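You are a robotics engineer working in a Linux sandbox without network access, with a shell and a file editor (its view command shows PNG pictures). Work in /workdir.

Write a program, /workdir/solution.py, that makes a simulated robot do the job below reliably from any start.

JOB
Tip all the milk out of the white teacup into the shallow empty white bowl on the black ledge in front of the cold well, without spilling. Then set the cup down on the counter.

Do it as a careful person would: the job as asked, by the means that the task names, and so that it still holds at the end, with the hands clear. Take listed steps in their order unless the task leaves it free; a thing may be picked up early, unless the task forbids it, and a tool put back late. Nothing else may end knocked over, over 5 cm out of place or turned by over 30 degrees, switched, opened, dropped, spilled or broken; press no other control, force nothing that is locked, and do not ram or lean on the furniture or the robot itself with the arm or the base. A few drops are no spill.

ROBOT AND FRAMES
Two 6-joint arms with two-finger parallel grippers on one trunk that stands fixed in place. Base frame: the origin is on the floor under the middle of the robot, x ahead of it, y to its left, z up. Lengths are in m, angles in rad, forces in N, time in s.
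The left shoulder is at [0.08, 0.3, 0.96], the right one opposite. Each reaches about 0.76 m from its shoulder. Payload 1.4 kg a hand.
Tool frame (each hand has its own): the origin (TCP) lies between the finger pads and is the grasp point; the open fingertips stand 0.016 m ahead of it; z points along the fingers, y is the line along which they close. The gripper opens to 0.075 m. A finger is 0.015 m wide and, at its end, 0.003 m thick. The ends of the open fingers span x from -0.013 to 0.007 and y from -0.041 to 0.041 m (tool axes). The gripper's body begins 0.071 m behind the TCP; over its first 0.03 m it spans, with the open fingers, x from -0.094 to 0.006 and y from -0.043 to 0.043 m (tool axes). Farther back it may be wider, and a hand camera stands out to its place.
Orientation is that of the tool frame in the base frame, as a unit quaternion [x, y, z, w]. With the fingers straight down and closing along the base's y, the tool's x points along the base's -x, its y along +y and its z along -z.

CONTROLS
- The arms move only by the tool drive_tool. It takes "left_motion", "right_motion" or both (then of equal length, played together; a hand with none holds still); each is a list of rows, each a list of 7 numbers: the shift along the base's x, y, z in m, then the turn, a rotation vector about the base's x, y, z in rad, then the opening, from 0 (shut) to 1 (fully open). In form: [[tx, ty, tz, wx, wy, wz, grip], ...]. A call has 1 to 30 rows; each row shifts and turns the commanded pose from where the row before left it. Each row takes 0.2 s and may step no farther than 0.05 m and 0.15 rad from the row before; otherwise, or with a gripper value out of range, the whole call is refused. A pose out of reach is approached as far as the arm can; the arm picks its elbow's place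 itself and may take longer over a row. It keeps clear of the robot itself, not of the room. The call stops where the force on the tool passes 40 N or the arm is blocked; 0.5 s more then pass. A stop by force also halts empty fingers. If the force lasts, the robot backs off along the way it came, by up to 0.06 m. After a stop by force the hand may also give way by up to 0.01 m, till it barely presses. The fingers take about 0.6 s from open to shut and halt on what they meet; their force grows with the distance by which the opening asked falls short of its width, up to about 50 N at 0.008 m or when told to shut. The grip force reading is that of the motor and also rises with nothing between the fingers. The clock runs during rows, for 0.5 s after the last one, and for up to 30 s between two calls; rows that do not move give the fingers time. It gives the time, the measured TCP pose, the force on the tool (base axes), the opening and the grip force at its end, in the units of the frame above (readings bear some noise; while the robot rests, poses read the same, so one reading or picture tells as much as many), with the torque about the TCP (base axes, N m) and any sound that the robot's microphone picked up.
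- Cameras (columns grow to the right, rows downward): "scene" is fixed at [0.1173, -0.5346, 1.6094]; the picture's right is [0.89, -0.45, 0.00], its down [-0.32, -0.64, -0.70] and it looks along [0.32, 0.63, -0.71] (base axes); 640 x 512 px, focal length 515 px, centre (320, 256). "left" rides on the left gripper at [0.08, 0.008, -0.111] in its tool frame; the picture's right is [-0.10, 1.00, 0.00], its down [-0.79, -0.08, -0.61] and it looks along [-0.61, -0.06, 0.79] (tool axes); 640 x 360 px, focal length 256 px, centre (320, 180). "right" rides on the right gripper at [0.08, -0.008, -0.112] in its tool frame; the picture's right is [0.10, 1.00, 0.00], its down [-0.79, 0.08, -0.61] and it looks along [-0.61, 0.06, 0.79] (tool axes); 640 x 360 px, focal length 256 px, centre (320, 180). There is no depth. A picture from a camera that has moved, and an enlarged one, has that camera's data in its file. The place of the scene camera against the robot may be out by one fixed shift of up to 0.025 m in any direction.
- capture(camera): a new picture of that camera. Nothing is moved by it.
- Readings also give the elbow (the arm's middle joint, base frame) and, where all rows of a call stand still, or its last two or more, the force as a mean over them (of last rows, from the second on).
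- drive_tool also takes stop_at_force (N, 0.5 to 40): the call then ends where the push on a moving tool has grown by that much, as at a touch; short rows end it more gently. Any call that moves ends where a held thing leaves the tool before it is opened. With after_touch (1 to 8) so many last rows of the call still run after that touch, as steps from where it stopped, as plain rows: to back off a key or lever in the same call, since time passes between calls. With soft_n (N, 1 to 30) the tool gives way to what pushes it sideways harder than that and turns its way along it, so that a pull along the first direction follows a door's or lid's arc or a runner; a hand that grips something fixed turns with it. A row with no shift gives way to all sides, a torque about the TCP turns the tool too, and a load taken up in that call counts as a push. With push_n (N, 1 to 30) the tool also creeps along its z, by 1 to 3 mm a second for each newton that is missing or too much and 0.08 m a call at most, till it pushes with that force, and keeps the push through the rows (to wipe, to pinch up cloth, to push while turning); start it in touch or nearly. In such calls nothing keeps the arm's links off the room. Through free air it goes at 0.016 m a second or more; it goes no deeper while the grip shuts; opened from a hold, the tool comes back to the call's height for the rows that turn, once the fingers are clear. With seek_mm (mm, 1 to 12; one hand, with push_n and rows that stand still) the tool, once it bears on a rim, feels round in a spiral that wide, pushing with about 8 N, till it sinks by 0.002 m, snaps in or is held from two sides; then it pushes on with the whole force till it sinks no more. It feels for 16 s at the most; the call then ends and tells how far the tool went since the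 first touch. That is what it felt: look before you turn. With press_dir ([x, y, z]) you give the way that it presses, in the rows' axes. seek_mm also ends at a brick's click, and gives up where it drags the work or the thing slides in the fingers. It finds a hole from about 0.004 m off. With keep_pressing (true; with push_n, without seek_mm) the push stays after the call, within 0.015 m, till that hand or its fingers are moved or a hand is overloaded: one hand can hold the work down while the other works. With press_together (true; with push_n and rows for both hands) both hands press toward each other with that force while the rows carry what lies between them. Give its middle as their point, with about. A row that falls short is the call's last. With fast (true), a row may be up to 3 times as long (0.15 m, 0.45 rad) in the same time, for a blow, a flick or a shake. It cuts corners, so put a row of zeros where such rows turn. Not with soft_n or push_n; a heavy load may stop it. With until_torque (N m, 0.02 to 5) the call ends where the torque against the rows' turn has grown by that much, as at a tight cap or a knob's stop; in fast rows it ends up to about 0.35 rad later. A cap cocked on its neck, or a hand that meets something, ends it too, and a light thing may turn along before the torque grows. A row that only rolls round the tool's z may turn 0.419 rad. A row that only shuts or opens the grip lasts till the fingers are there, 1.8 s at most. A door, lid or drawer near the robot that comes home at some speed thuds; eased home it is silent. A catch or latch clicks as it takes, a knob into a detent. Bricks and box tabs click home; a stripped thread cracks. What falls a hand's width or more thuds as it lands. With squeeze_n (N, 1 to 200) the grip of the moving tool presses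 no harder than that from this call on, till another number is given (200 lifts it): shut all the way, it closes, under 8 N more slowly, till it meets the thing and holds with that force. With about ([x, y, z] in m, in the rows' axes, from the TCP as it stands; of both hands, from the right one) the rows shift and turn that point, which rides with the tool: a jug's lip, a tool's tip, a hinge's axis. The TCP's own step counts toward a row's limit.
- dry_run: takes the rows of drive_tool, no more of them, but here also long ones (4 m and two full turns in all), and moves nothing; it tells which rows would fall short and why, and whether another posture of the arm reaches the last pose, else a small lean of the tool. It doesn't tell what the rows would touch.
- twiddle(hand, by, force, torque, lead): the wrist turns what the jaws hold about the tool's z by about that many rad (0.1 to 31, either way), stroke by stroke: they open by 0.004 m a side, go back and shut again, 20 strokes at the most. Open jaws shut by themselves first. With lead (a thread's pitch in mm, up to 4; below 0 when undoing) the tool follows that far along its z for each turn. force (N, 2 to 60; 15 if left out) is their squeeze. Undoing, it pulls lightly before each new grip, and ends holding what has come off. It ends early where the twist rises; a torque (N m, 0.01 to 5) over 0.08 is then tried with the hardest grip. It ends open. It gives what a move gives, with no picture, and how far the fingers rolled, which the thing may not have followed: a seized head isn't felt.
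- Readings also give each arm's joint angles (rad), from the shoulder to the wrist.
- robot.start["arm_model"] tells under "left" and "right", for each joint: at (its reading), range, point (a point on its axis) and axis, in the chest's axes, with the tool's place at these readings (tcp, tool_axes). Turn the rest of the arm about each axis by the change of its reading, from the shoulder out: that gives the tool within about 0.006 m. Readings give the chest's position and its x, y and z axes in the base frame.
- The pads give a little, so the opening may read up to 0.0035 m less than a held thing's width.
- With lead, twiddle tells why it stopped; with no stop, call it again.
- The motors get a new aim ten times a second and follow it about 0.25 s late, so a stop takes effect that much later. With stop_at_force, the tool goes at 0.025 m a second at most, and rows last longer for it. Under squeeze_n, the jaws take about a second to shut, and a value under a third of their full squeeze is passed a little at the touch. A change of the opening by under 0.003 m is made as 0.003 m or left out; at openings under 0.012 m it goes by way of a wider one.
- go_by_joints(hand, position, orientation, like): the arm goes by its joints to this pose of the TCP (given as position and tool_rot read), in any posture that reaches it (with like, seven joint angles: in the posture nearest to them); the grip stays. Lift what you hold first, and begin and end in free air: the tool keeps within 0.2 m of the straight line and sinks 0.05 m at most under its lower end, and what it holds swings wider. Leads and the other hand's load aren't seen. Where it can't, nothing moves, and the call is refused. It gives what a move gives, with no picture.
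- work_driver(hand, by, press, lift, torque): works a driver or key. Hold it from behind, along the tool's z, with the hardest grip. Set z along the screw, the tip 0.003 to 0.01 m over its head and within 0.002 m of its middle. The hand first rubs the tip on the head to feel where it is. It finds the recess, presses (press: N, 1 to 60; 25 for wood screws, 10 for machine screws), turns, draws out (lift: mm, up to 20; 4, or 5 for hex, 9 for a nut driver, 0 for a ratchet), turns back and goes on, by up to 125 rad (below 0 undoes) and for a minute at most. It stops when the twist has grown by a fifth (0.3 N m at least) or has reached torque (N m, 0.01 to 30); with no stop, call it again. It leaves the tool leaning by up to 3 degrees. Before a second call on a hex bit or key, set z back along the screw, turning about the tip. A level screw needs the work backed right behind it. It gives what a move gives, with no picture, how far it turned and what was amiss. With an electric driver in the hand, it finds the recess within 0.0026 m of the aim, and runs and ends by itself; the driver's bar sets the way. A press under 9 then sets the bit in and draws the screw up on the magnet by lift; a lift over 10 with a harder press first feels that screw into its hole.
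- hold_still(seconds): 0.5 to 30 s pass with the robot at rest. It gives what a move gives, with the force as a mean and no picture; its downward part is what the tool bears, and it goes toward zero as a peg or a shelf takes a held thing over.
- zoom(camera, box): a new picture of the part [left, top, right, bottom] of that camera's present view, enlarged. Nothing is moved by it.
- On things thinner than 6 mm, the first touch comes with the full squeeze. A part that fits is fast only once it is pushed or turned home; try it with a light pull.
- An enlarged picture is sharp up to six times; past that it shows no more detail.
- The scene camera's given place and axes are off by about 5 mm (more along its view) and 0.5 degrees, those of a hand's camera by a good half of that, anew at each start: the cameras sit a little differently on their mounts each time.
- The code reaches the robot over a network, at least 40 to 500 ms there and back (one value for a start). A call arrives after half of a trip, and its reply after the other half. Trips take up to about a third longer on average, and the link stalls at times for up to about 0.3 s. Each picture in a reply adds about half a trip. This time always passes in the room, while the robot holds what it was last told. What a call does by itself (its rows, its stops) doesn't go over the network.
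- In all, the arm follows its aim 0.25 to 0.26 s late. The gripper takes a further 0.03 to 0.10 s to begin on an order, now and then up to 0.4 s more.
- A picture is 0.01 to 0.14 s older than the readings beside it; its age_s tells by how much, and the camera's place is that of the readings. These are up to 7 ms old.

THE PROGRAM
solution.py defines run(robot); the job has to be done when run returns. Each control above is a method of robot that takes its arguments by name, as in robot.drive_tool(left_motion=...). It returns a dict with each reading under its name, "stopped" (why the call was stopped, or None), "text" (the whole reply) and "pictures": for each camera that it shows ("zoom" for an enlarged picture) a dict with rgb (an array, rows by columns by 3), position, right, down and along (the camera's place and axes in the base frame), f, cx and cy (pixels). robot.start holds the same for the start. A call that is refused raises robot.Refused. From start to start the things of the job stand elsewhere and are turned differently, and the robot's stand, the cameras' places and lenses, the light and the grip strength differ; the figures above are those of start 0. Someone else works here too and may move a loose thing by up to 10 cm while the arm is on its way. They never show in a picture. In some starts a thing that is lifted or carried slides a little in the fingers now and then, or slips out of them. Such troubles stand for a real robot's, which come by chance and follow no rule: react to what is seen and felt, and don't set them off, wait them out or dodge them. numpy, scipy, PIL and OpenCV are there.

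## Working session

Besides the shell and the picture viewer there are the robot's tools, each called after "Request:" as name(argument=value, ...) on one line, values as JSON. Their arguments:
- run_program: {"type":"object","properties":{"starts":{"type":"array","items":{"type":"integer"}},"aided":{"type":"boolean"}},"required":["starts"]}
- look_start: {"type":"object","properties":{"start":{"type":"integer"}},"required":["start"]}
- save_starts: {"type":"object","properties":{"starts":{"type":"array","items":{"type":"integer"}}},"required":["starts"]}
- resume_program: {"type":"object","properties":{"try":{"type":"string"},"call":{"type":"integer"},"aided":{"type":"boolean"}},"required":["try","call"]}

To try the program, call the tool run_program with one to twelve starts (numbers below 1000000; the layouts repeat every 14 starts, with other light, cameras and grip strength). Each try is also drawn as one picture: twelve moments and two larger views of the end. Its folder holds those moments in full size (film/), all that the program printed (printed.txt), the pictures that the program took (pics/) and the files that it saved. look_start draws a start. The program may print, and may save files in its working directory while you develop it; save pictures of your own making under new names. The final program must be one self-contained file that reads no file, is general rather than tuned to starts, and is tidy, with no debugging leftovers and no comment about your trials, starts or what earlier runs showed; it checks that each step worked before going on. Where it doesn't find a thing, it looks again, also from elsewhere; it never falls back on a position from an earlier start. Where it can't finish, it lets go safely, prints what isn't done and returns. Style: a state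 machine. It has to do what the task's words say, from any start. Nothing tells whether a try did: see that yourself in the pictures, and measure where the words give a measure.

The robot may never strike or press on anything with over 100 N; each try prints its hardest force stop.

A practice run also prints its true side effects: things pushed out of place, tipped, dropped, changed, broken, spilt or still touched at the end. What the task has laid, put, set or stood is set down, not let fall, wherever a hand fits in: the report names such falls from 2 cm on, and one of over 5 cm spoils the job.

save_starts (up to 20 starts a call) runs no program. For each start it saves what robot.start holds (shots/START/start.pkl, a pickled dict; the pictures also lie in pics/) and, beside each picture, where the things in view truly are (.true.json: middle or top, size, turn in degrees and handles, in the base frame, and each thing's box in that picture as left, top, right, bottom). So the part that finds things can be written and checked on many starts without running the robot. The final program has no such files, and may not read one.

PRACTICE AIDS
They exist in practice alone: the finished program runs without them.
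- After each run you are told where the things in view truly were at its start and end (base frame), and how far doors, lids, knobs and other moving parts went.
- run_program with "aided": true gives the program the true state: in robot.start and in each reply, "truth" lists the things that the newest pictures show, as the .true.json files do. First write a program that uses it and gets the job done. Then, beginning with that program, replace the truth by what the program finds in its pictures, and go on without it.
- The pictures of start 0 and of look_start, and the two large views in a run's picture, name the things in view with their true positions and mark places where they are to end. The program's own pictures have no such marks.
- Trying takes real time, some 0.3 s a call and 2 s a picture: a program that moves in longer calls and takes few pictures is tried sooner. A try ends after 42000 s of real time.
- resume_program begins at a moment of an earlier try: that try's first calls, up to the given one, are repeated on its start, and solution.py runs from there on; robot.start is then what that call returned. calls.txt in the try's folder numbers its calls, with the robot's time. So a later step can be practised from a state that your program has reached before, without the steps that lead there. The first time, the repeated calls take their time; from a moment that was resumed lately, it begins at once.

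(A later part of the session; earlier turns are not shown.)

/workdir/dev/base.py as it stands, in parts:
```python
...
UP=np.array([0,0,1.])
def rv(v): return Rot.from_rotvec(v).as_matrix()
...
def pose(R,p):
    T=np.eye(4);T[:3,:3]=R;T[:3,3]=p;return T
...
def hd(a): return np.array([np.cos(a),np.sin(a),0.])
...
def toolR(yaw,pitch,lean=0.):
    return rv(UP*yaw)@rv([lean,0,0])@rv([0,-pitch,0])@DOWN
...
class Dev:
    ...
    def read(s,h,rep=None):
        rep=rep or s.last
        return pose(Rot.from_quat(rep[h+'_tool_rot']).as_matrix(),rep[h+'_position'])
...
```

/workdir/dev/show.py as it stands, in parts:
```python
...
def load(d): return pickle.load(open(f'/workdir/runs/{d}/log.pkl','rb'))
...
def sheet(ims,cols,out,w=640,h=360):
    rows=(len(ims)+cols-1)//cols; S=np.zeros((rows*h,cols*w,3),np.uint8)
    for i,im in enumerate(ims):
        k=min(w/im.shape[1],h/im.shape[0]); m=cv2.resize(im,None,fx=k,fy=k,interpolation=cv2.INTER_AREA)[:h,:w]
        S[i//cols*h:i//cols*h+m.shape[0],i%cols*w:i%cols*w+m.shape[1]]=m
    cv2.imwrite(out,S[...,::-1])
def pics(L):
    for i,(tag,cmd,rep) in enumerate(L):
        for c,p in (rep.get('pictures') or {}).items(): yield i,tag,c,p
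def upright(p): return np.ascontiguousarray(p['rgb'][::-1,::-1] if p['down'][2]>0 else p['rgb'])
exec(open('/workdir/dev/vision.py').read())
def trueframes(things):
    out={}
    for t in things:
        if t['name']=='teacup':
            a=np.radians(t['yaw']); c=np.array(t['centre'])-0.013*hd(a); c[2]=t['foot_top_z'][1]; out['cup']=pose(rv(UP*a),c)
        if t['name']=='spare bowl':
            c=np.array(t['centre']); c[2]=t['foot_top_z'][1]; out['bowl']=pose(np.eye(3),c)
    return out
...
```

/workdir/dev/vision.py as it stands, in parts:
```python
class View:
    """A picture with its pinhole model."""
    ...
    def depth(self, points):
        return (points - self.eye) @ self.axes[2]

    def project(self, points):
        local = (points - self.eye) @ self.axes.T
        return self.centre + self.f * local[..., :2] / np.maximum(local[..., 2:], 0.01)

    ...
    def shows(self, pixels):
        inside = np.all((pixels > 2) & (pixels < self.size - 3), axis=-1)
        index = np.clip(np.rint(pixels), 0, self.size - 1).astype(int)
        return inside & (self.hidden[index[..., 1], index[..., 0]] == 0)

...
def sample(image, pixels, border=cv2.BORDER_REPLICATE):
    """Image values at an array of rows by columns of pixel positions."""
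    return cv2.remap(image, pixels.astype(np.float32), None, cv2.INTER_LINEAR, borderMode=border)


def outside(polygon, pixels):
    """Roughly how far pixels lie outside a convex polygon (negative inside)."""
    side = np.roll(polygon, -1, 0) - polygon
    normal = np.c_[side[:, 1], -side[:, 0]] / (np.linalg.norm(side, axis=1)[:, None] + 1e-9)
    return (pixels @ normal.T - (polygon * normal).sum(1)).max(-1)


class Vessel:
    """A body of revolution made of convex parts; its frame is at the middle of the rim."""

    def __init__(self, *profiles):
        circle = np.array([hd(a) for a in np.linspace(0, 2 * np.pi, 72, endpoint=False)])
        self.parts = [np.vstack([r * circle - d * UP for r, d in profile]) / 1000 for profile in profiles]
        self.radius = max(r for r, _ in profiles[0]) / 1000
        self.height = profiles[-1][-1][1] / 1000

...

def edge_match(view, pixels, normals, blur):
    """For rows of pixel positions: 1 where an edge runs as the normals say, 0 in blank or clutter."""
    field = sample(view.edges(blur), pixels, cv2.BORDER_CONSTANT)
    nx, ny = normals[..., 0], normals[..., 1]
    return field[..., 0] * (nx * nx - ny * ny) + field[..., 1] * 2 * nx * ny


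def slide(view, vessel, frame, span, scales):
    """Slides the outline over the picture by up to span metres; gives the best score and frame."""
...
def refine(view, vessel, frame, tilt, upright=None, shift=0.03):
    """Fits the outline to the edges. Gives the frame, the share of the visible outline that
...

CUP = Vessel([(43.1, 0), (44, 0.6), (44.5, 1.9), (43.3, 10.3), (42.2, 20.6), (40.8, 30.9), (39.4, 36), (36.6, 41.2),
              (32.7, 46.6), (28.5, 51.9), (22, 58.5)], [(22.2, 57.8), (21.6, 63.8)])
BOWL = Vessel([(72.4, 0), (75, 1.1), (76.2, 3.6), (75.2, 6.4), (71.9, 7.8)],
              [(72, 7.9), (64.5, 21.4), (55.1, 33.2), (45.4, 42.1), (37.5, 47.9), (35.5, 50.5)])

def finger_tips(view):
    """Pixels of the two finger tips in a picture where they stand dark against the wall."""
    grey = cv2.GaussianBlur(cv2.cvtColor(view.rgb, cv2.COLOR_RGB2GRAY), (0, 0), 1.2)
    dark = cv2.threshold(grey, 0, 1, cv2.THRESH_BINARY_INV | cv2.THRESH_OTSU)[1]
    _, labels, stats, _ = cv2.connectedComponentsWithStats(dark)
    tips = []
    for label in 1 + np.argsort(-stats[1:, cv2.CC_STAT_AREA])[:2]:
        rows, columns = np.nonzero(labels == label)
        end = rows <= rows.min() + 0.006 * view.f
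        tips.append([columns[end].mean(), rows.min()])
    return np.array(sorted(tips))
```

View /tmp/z.png

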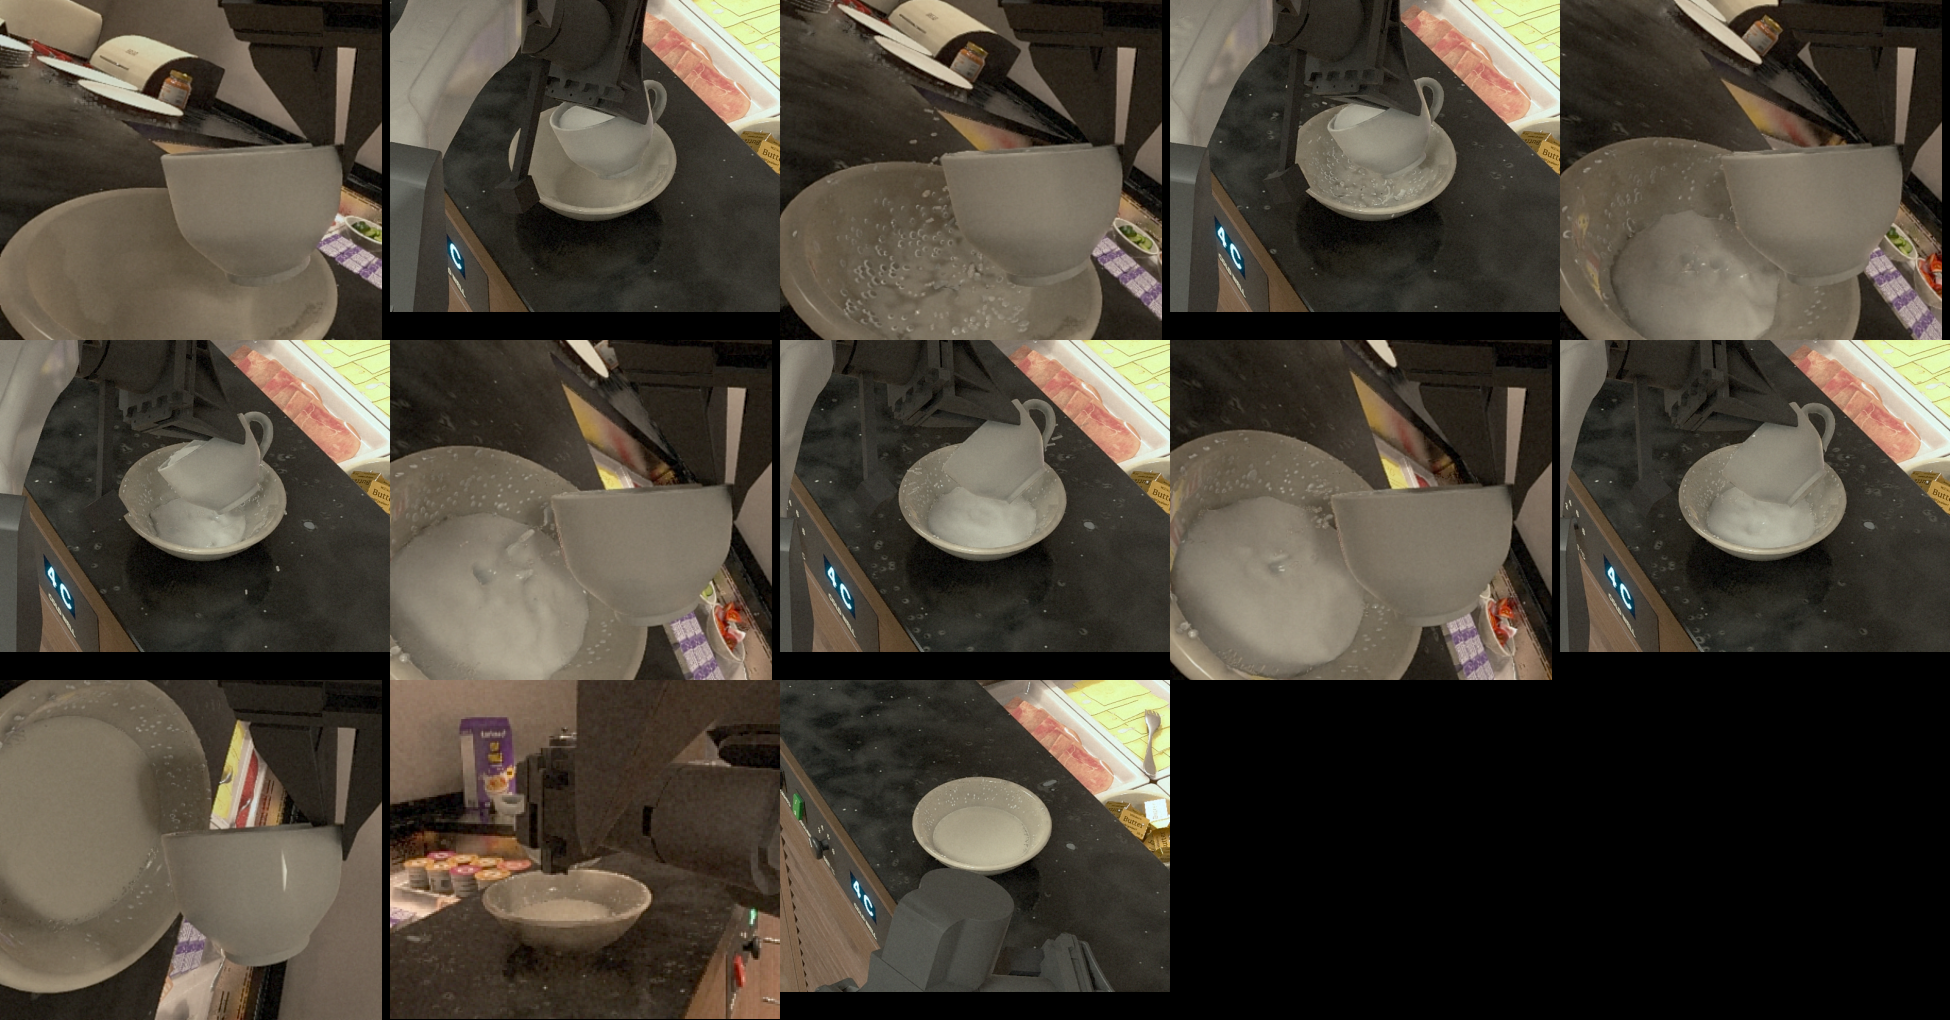

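```bash
cd /workdir; cat > /tmp/a.py <<'EOF'
from dev.show import *
def ikv(R,p,sy=-0.3):
    x,y,z=R[...,0],R[...,1],R[...,2]
    W=p-0.1663*z-0.044*x-np.array([0.06,sy,0.96])
    q1=np.arctan2(W[...,1],W[...,0]); c,s=np.cos(q1),np.sin(q1)
    out=lambda v:v[...,0]*c+v[...,1]*s
    a=np.arctan2(out(z),z[...,2])%(2*np.pi)
    q5=np.arcsin(np.clip(z[...,1]*c-z[...,0]*s,-1,1))
    x5=lambda v:np.cos(a)*out(v)-np.sin(a)*v[...,2]
    q6=np.arctan2(-x5(y),x5(x))
    r=out(W)-0.02-0.074*np.sin(a); h=W[...,2]-0.074*np.cos(a); d=np.hypot(r,h)
    b=np.arccos(np.clip((d*d-0.264**2-0.2523**2)/(2*0.264*0.2523),-1,1))
    q2=np.arctan2(r,h)-np.arctan2(0.2523*np.sin(b),0.264+0.2523*np.cos(b))
    return d,a-q2-b-0.24,q5,q6,h+0.96
AHEAD=([0,25,50,70,110],[30,34,34,20,0]); HIGH=([0,15,28,40,60,110],[78,60,34,24,20,20])
ths=np.array([0,25,45,65,85,102]); hs=np.radians(np.arange(-80,81,4))
for dist in (0.45,0.62,0.71):
  b=np.array([0.06+dist,-0.3,0.955])
  for p in (50,60,66):
    for lam in (-40,-20,0,20,40):
        G=pose(toolR(0,np.radians(p),0.12),[-0.004,-0.042,0]); psi=np.pi/2+np.radians(lam); o=[]
        for d in ths:
            Rt=rv(np.cross(UP,hd(psi))*np.radians(d)); lip=hd(psi)*np.interp(d,*AHEAD)/1e3+UP*np.interp(d,*HIGH)/1e3
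            T=pose(Rt,lip-Rt@hd(psi)*0.0435)@G
            Z=Rot.from_rotvec(hs[:,None]*UP).as_matrix()
            D,q4,q5,q6,h=ikv(Z@T[:3,:3],Z@T[:3,3]+b)
            cost=np.maximum(D-0.47,0)*100+(np.maximum(abs(q4)-1.2,0)+np.maximum(abs(q5)-0.9,0)+np.maximum(abs(q6)-1.75,0))*20+0.1*q5**2
            k=cost.argmin(); o.append(f'{np.degrees(hs[k]):4.0f} d{D[k]:.3f} {np.degrees(q4[k]):3.0f} {np.degrees(q6[k]):4.0f}')
        if dist>0.7 or lam==0: print(dist,p,lam,' | '.join(o))
EOF
python3 - < /tmp/a.py;  python3 -c "
from dev.show import *
L=load('007_start0'); P={(t,c):p for i,t,c,p in pics(L)}
g=lambda x:(255*(x/255)**0.7).astype('u1')
sheet([g(P['p35','zoom']['rgb']),g(P['p80','zoom']['rgb'])],2,'/tmp/z.png',640,512)"
```

```text
0.45 50 0  -12 d0.368  25    8 |   12 d0.369  21  -24 |   28 d0.335   8  -46 |   40 d0.287 -10  -65 |   44 d0.231 -35  -81 |   48 d0.188 -63  -94
0.45 60 0  -12 d0.326   8    8 |    8 d0.328   5  -22 |   20 d0.304  -4  -42 |   28 d0.271 -18  -61 |   36 d0.226 -39  -80 |   36 d0.193 -62  -95
0.45 66 0  -12 d0.301  -2    8 |    4 d0.303  -5  -20 |   16 d0.286 -13  -41 |   24 d0.259 -24  -60 |   28 d0.225 -41  -79 |   32 d0.193 -61  -95
0.62 50 0  -28 d0.495  43   22 |    4 d0.505  42  -17 |   28 d0.474  21  -46 |   36 d0.430  -2  -64 |   44 d0.381 -28  -81 |   44 d0.352 -52  -94
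0.62 60 0   -8 d0.465  19    7 |    8 d0.467  17  -21 |   20 d0.446   5  -42 |   28 d0.415 -11  -62 |   32 d0.380 -31  -79 |   36 d0.353 -51  -94
0.62 66 0   -8 d0.442   6    7 |    4 d0.444   5  -19 |   16 d0.429  -4  -41 |   24 d0.405 -17  -61 |   28 d0.376 -33  -79 |   28 d0.357 -49  -95
0.71 50 -40  -24 d0.568  54   20 |    0 d0.653  68   -8 |   52 d0.670  69  -60 |   80 d0.621  63  -92 |   80 d0.565  48 -101 |   80 d0.519  31 -112
0.71 50 -20  -28 d0.570  55   23 |    4 d0.620  59  -15 |   44 d0.610  55  -57 |   68 d0.563  47  -85 |   76 d0.501  18  -99 |   64 d0.468 -12 -106
0.71 50 0  -28 d0.573  55   23 |    4 d0.585  50  -17 |   28 d0.555  41  -46 |   44 d0.510  19  -67 |   44 d0.465 -15  -81 |   44 d0.439 -39  -94
0.71 50 20  -28 d0.577  55   22 |    0 d0.552  41  -14 |   16 d0.508  16  -37 |   24 d0.468 -17  -53 |   24 d0.439 -43  -68 |   24 d0.430 -63  -81
0.71 50 40  -28 d0.581  55   22 |   -8 d0.525  33   -8 |    4 d0.474 -12  -26 |   12 d0.442 -42  -40 |    8 d0.433 -67  -54 |  -16 d0.473 -79  -82
0.71 60 -40  -24 d0.530  43   18 |   -4 d0.610  58   -7 |   36 d0.647  63  -48 |   76 d0.622  63  -91 |   76 d0.572  51  -99 |   72 d0.537  38 -107
0.71 60 -20  -24 d0.532  43   18 |    0 d0.580  49  -14 |   32 d0.584  48  -49 |   52 d0.555  43  -75 |   68 d0.506  21  -97 |   60 d0.471  -7 -105
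0.71 60 0  -24 d0.536  43   17 |    0 d0.546  39  -16 |   20 d0.528  32  -42 |   36 d0.496   6  -64 |   32 d0.465 -18  -80 |   36 d0.440 -38  -94
0.71 60 20  -24 d0.540  43   17 |   -4 d0.516  26  -14 |   12 d0.483  -6  -36 |   16 d0.454 -29  -53 |   16 d0.436 -50  -69 |   12 d0.435 -65  -85
0.71 60 40  -24 d0.544  43   17 |   -8 d0.492   1  -10 |    4 d0.453 -30  -27 |    4 d0.436 -55  -41 |  -24 d0.470 -71  -73 |  -20 d0.472 -82  -84
0.71 66 -40  -20 d0.508  25   14 |   -4 d0.585  52   -8 |   28 d0.629  58  -42 |   64 d0.621  61  -81 |   76 d0.574  53 -100 |   64 d0.554  42 -102
0.71 66 -20  -24 d0.511  28   16 |    0 d0.556  42  -15 |   24 d0.567  43  -44 |   44 d0.549  41  -71 |   60 d0.508  22  -93 |   52 d0.479  -2 -103
0.71 66 0  -24 d0.515  31   16 |   -4 d0.524  32  -15 |   16 d0.512  18  -41 |   28 d0.488  -1  -62 |   28 d0.462 -20  -79 |   28 d0.444 -36  -95
0.71 66 20  -24 d0.519  36   16 |   -4 d0.496   5  -15 |    8 d0.469 -17  -35 |   12 d0.448 -36  -53 |    8 d0.437 -53  -71 |    4 d0.439 -65  -88
0.71 66 40  -24 d0.523  35   16 |   -8 d0.475 -12  -11 |    0 d0.444 -40  -27 |    0 d0.435 -62  -42 |  -24 d0.465 -76  -73 |  -20 d0.469 -85  -83
```

View /tmp/z.png

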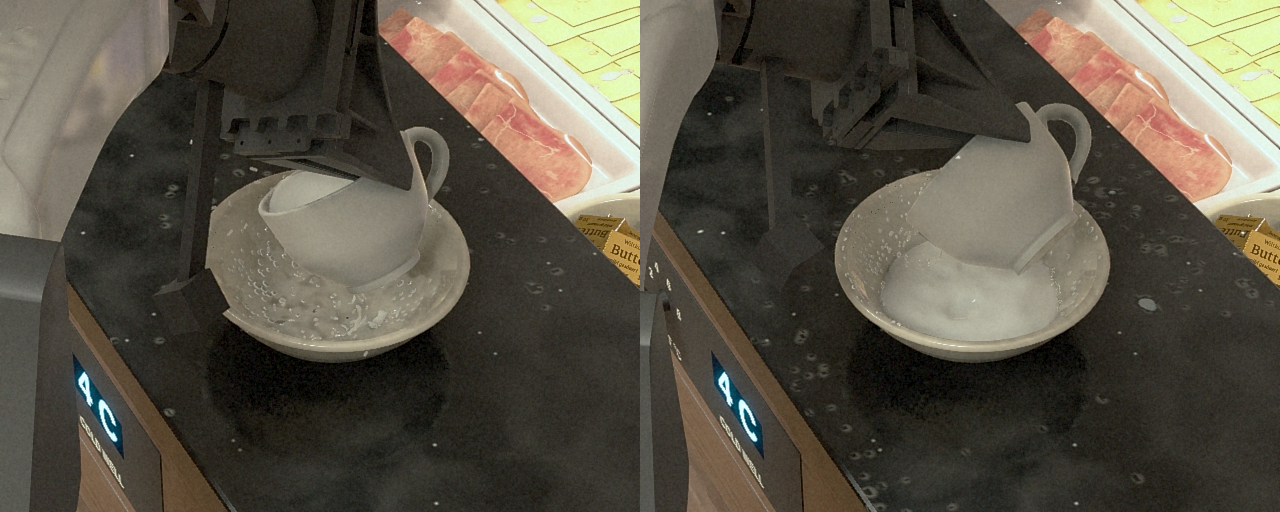

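```bash
mkdir -p /workdir/src; cd /workdir; cat > src/1_head.py <<'EOF'
"""Tips the milk from the teacup into the bowl, then sets the cup down on the counter.

Cup and bowl are found by fitting their outlines to the edges in the pictures. The cup is wider than the
gripper, so the right hand pinches its rim above the milk. It is tipped low over the middle of the bowl,
where milk that runs down its outside also lands in the bowl.

Poses are 4 x 4 matrices in the base frame; lengths are in metres and angles in radians unless marked.
"""

import cv2
import numpy as np
from scipy.ndimage import gaussian_filter1d
from scipy.spatial.transform import Rotation

UP = np.array([0.0, 0.0, 1.0])
DEG = np.pi / 180


# ---------------------------------------------------------------- geometry

def turn(vector):
    return Rotation.from_rotvec(vector).as_matrix()


def turn_between(start, end):
    return Rotation.from_matrix(end[:3, :3] @ start[:3, :3].T).as_rotvec()


def pose(rotation=np.eye(3), position=(0, 0, 0)):
    matrix = np.eye(4)
    matrix[:3, :3], matrix[:3, 3] = rotation, position
    return matrix


def shifted(frame, offset):
    return pose(frame[:3, :3], frame[:3, 3] + offset)


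def blend(start, end, share):
    return pose(turn(share * turn_between(start, end)) @ start[:3, :3],
                start[:3, 3] + share * (end[:3, 3] - start[:3, 3]))


def placed(frame, points):
    return points @ frame[:3, :3].T + frame[:3, 3]


def toward(angle):
    return np.array([np.cos(angle), np.sin(angle), 0.0])


def bearing(vector):
    return np.arctan2(vector[1], vector[0])


def apart(a, b):
    """The unsigned difference of two angles."""
    return np.abs((a - b + np.pi) % (2 * np.pi) - np.pi)


def distance(a, b):
    return np.linalg.norm(a[:3, 3] - b[:3, 3])


def tilt_of(frame):
    return np.arccos(np.clip(frame[2, 2], -1, 1))


EOF
python3 - <<'EOF'
s=open('dev/vision.py').read().replace('Rot.from','Rotation.from').replace('hd(','toward(').replace('rv(','turn(')
a=s.index('CUP = Vessel'); b=s.index('def finger_tips')
body,models,tips=s[:a],s[a:b],s[b:]
k=body.index('def edge_match')
handle='''HANDLE = np.array([(r + dr, side, -d + dd)
                   for r, d in [(43, 9), (51, 9), (58, 11.5), (64, 16.5), (66.5, 22.5), (64.5, 30), (58.5, 36), (50, 40),
                                (39, 44)]
                   for dr, dd in [(3.8, 0), (2.7, 2.7), (0, 3.8), (2.7, -2.7), (0, -3.8)]
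                   for side in (-4.5, 4.5)]) / 1000
AROUND = np.arange(-180, 180, 5) * DEG


'''
find='''def likeness(view, vessel, frame):
    """How much the outline looks like a plain pale vessel that stands on something dark (0 to 1)."""
    _, pixels, normals = vessel.outline(view, frame)
    seen = view.shows(pixels)
    if seen.mean() < 0.5:
        return 0.0
    size = vessel.radius * view.f / view.depth(frame[:3, 3])
    middle = pixels.mean(0)
    pixels, normals = pixels[seen], normals[seen]
    edge = edge_match(view, pixels[None], normals, 0.03 * size).mean()
    within, around = (sample(view.tone, (pixels + k * size * normals)[None])[0].mean(1) for k in (-0.12, 0.15))
    on_dark = np.mean(around < 0.8 * np.median(within))
    face = middle + np.linspace(0.1, 0.8, 8)[:, None, None] * (pixels - middle)
    colours = sample(cv2.GaussianBlur(view.tone, (0, 0), max(0.03 * size, 1.0)), face)[view.shows(face)]
    if len(colours) < 50:
        return 0.0
    hues = colours / colours.sum(1, keepdims=True)
    motley = np.percentile(np.linalg.norm(hues - np.median(hues, 0), axis=1), 80)
    return float(edge * np.clip(on_dark / 0.45, 0, 1) * np.clip(2 - motley / 0.018, 0, 1) * seen.mean() ** 0.25)


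def search(view, vessel, middle, half_size, tilt, leeway):
    """Looks for the vessel standing upright on the level patch round middle, give or take leeway in height."""
    rim_level = middle[2] + vessel.height
    guesses = []
    for dx in np.arange(-half_size[0], half_size[0] + 0.001, 0.05):
        for dy in np.arange(-half_size[1], half_size[1] + 0.001, 0.05):
            place = np.array([middle[0] + dx, middle[1] + dy, rim_level])
            if view.depth(place) > 0.12 and view.shows(view.project(place)):
                spread = min(0.6 * leeway / abs(view.eye[2] - rim_level), 0.06)
                guesses.append(slide(view, vessel, pose(position=place), 0.03, (1 - spread, 1, 1 + spread)))
    best, best_likeness, tried = None, 0.4, []
    for _, guess in sorted(guesses, key=lambda scored: -scored[0]):
        if len(tried) < 8 and all(distance(guess, other) > 0.02 for other in tried):
            tried.append(guess)
            frame, _, _ = refine(view, vessel, guess, tilt, shift=0.05)
            if abs(frame[2, 3] - rim_level) < leeway and tilt_of(frame) < 12 * DEG:
                value = likeness(view, vessel, frame)
                if value > best_likeness:
                    best, best_likeness = frame, value
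    return best


def handle_evidence(view, cup):
    """For each bearing in AROUND: millimetres of outline that speak for a handle there, less those against."""
    body = next(CUP.hulls(view, cup))[1]
    per_mm = view.f / view.depth(cup[:3, 3]) / 1000
    pale = np.median(sample(view.tone, (0.8 * body + 0.2 * body.mean(0))[None]).mean(2))
    upright = turn(np.cross(UP, cup[:3, 2]))
    evidence = np.zeros(len(AROUND))
    for k, angle in enumerate(AROUND):
        points, pixels = convex_outline(view, placed(pose(upright @ turn(angle * UP), cup[:3, 3]), HANDLE))
        _, pixels, normals = trace(points, pixels, per_mm)
        free = (outside(body, pixels) > 1.5 * per_mm) & view.shows(pixels)
        if free.any():
            pixels, normals = pixels[free], normals[free]
            near = pixels + per_mm * np.array([-1.2, 0, 1.2])[:, None, None] * normals
            edge = edge_match(view, near, normals, 0.8 * per_mm).max(0)
            within = sample(view.tone, (pixels - 3 * per_mm * normals)[None])[0].mean(1)
            evidence[k] = np.sum(np.maximum(edge, 0) * np.clip((within / pale - 0.5) / 0.15, 0, 1) - 0.45)
    return evidence


'''
old=body[body.index('class Vessel'):k]
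new='''def convex_outline(view, points):
    """Those of the points that bound the others in the picture, and their pixels."""
    pixels = view.project(points)
    index = cv2.convexHull(pixels.astype(np.float32), returnPoints=False)[:, 0]
    return points[index], pixels[index]


def trace(points, pixels, pitch):
    """Points, pixels and outward normals at even steps round a convex outline."""
    loop = np.vstack([np.c_[points, pixels], np.r_[points[0], pixels[0]]])
    run = np.r_[0, np.cumsum(np.linalg.norm(np.diff(loop[:, 3:], axis=0), axis=1))]
    at = np.arange(0, run[-1], pitch)
    here, ahead, behind = (np.array([np.interp((at + k * pitch) % run[-1], run, column) for column in loop.T]).T
                           for k in (0, 0.7, -0.7))
    along = (ahead - behind)[:, 3:]
    normals = np.c_[along[:, 1], -along[:, 0]] / (np.linalg.norm(along, axis=1)[:, None] + 1e-9)
    return here[:, :3], here[:, 3:], normals


class Vessel:
    """A body of revolution in convex parts, each a list of (radius, depth under the rim) in mm.
    Its frame lies in the middle of the rim, with z out of the opening."""

    def __init__(self, *profiles):
        circle = np.array([toward(angle) for angle in AROUND])
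        self.parts = [np.vstack([r * circle - d * UP for r, d in profile]) / 1000 for profile in profiles]
        self.radius = max(r for r, _ in profiles[0]) / 1000
        self.height = profiles[-1][-1][1] / 1000

    def hulls(self, view, frame):
        return (convex_outline(view, placed(frame, part)) for part in self.parts)

    def outline(self, view, frame, count=120):
        """Points of the silhouette, their pixels and their outward normals in the picture."""
        hulls = list(self.hulls(view, frame))
        pitch = cv2.arcLength(hulls[0][1].astype(np.float32), True) / count
        pieces = []
        for hull in hulls:
            points, pixels, normals = trace(*hull, pitch)
            keep = np.all([outside(other[1], pixels) > 0.1 * pitch for other in hulls if other is not hull], axis=0)
            pieces.append(np.c_[points, normals][keep])
        joined = np.vstack(pieces)
        return joined[:, :3], view.project(joined[:, :3]), joined[:, 3:]


'''
out='# ---------------------------------------------------------------- vision\n\n'+body[:k].replace(old,new)+'AROUND = np.arange(-180, 180, 5) * DEG\n'+models.rstrip()+'\n'+handle.replace('AROUND = np.arange(-180, 180, 5) * DEG\n','')+body[k:]+find+tips+'\n\n'
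open('src/2_vision.py','w').write(out)
EOF
cat > dev/t.py <<'EOF'
import sys,glob,pickle,json,time,os
for f in sorted(glob.glob('/workdir/src/*.py')): exec(compile(open(f).read(),f,'exec'))
np.set_printoptions(precision=1,suppress=True,linewidth=220)
def trueframes(things):
    out={}
    for t in things or []:
        if t['name']=='teacup':
            a=np.radians(t['yaw']); c=np.array(t['centre'])-0.013*toward(a); c[2]=t['foot_top_z'][1]; out['cup']=pose(turn(UP*a),c); out['yaw']=a; out['tilt']=t['tilt']; out['centre']=t['centre']
        if t['name']=='spare bowl':
            c=np.array(t['centre']); c[2]=t['foot_top_z'][1]; out['bowl']=pose(np.eye(3),c)
    return out
def draw(im,view,ves,T,col=(0,255,0)):
    _,px,n=ves.outline(view,T,60)
    for p in px[view.shows(px)]: cv2.circle(im,tuple(np.rint(p*16).astype(int).tolist()),20,col,-1,cv2.LINE_AA,4)
def sheet(ims,cols,out,w=640,h=360):
    rows=(len(ims)+cols-1)//cols; S=np.zeros((rows*h,cols*w,3),np.uint8)
    for i,im in enumerate(ims):
        lab=None
        if isinstance(im,tuple): im,lab=im
        k=min(w/im.shape[1],h/im.shape[0]); m=np.ascontiguousarray(cv2.resize(im,None,fx=k,fy=k,interpolation=cv2.INTER_AREA)[:h,:w])
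        if lab: cv2.putText(m,lab,(3,14),0,0.5,(255,255,0))
        S[i//cols*h:i//cols*h+m.shape[0],i%cols*w:i%cols*w+m.shape[1]]=m
    cv2.imwrite(out,S[...,::-1])
gam=lambda x:(255*(x/255)**0.7).astype('u1')
EOF
cat > dev/t_scene.py <<'EOF'
from t import *
for s in sorted(int(x) for x in os.listdir('/workdir/shots')):
    if s<int(sys.argv[1]): continue
    d=pickle.load(open(f'shots/{s}/start.pkl','rb')); tf=trueframes(json.load(open(f'shots/{s}/pics/000_scene.true.json'))['things'])
    V=View(d['pictures']['scene']); o=[]; t0=time.time()
    for k,ves in(('cup',CUP),('bowl',BOWL)):
        T=search(V,ves,np.array([0.55,0,0.9]),(0.2,0.4),0.01,0.06)
        if T is None or k not in tf: o+=[k,'MISSING',T is None,k in tf]; continue
        o+=[round(likeness(V,ves,T),2),round(distance(T,tf[k])*1e3)]
        if k=='cup': e=handle_evidence(V,T); o+=['h',round(apart(AROUND[e.argmax()],tf['yaw'])/DEG),round(e.max()),'|']
    print(s,*o,'t',round(time.time()-t0,1),end=' || ' if s%2==0 else '\n')
EOF
python3 dev/t_scene.py 0
```

```text
0 0.89 21 h 1 12 | 0.96 21 t 1.6 || 1 0.91 26 h 0 20 | 0.89 25 t 1.6
2 0.86 27 h 1 28 | 0.97 25 t 1.6 || 3 0.8 27 h 2 25 | 0.96 28 t 1.6
4 0.82 16 h 11 2 | 0.92 16 t 1.4 || 5 0.84 20 h 1 33 | 0.96 21 t 1.6
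6 0.89 7 h 3 9 | 0.98 6 t 1.6 || 7 0.9 28 h 3 25 | 0.98 30 t 1.5
8 0.8 2 h 2 2 | 0.86 3 t 1.6 || 9 0.81 19 h 1 2 | 0.79 19 t 1.4
10 0.89 22 h 2 9 | 0.83 21 t 1.6 || 11 0.87 18 h 1 5 | 0.7 9 t 1.6
12 0.9 15 h 0 17 | 0.98 15 t 1.6 || 13 0.9 10 h 2 17 | 0.99 10 t 1.9
14 0.89 26 h 1 12 | 0.97 22 t 1.3 || 15 0.88 31 h 0 25 | 0.97 31 t 1.8
16 0.85 21 h 1 27 | 0.99 20 t 1.6 || 17 0.87 16 h 2 25 | 0.97 17 t 1.6
18 0.74 11 h 1 19 | 0.98 12 t 1.6 || 19 0.84 19 h 4 33 | 0.96 20 t 1.6
```

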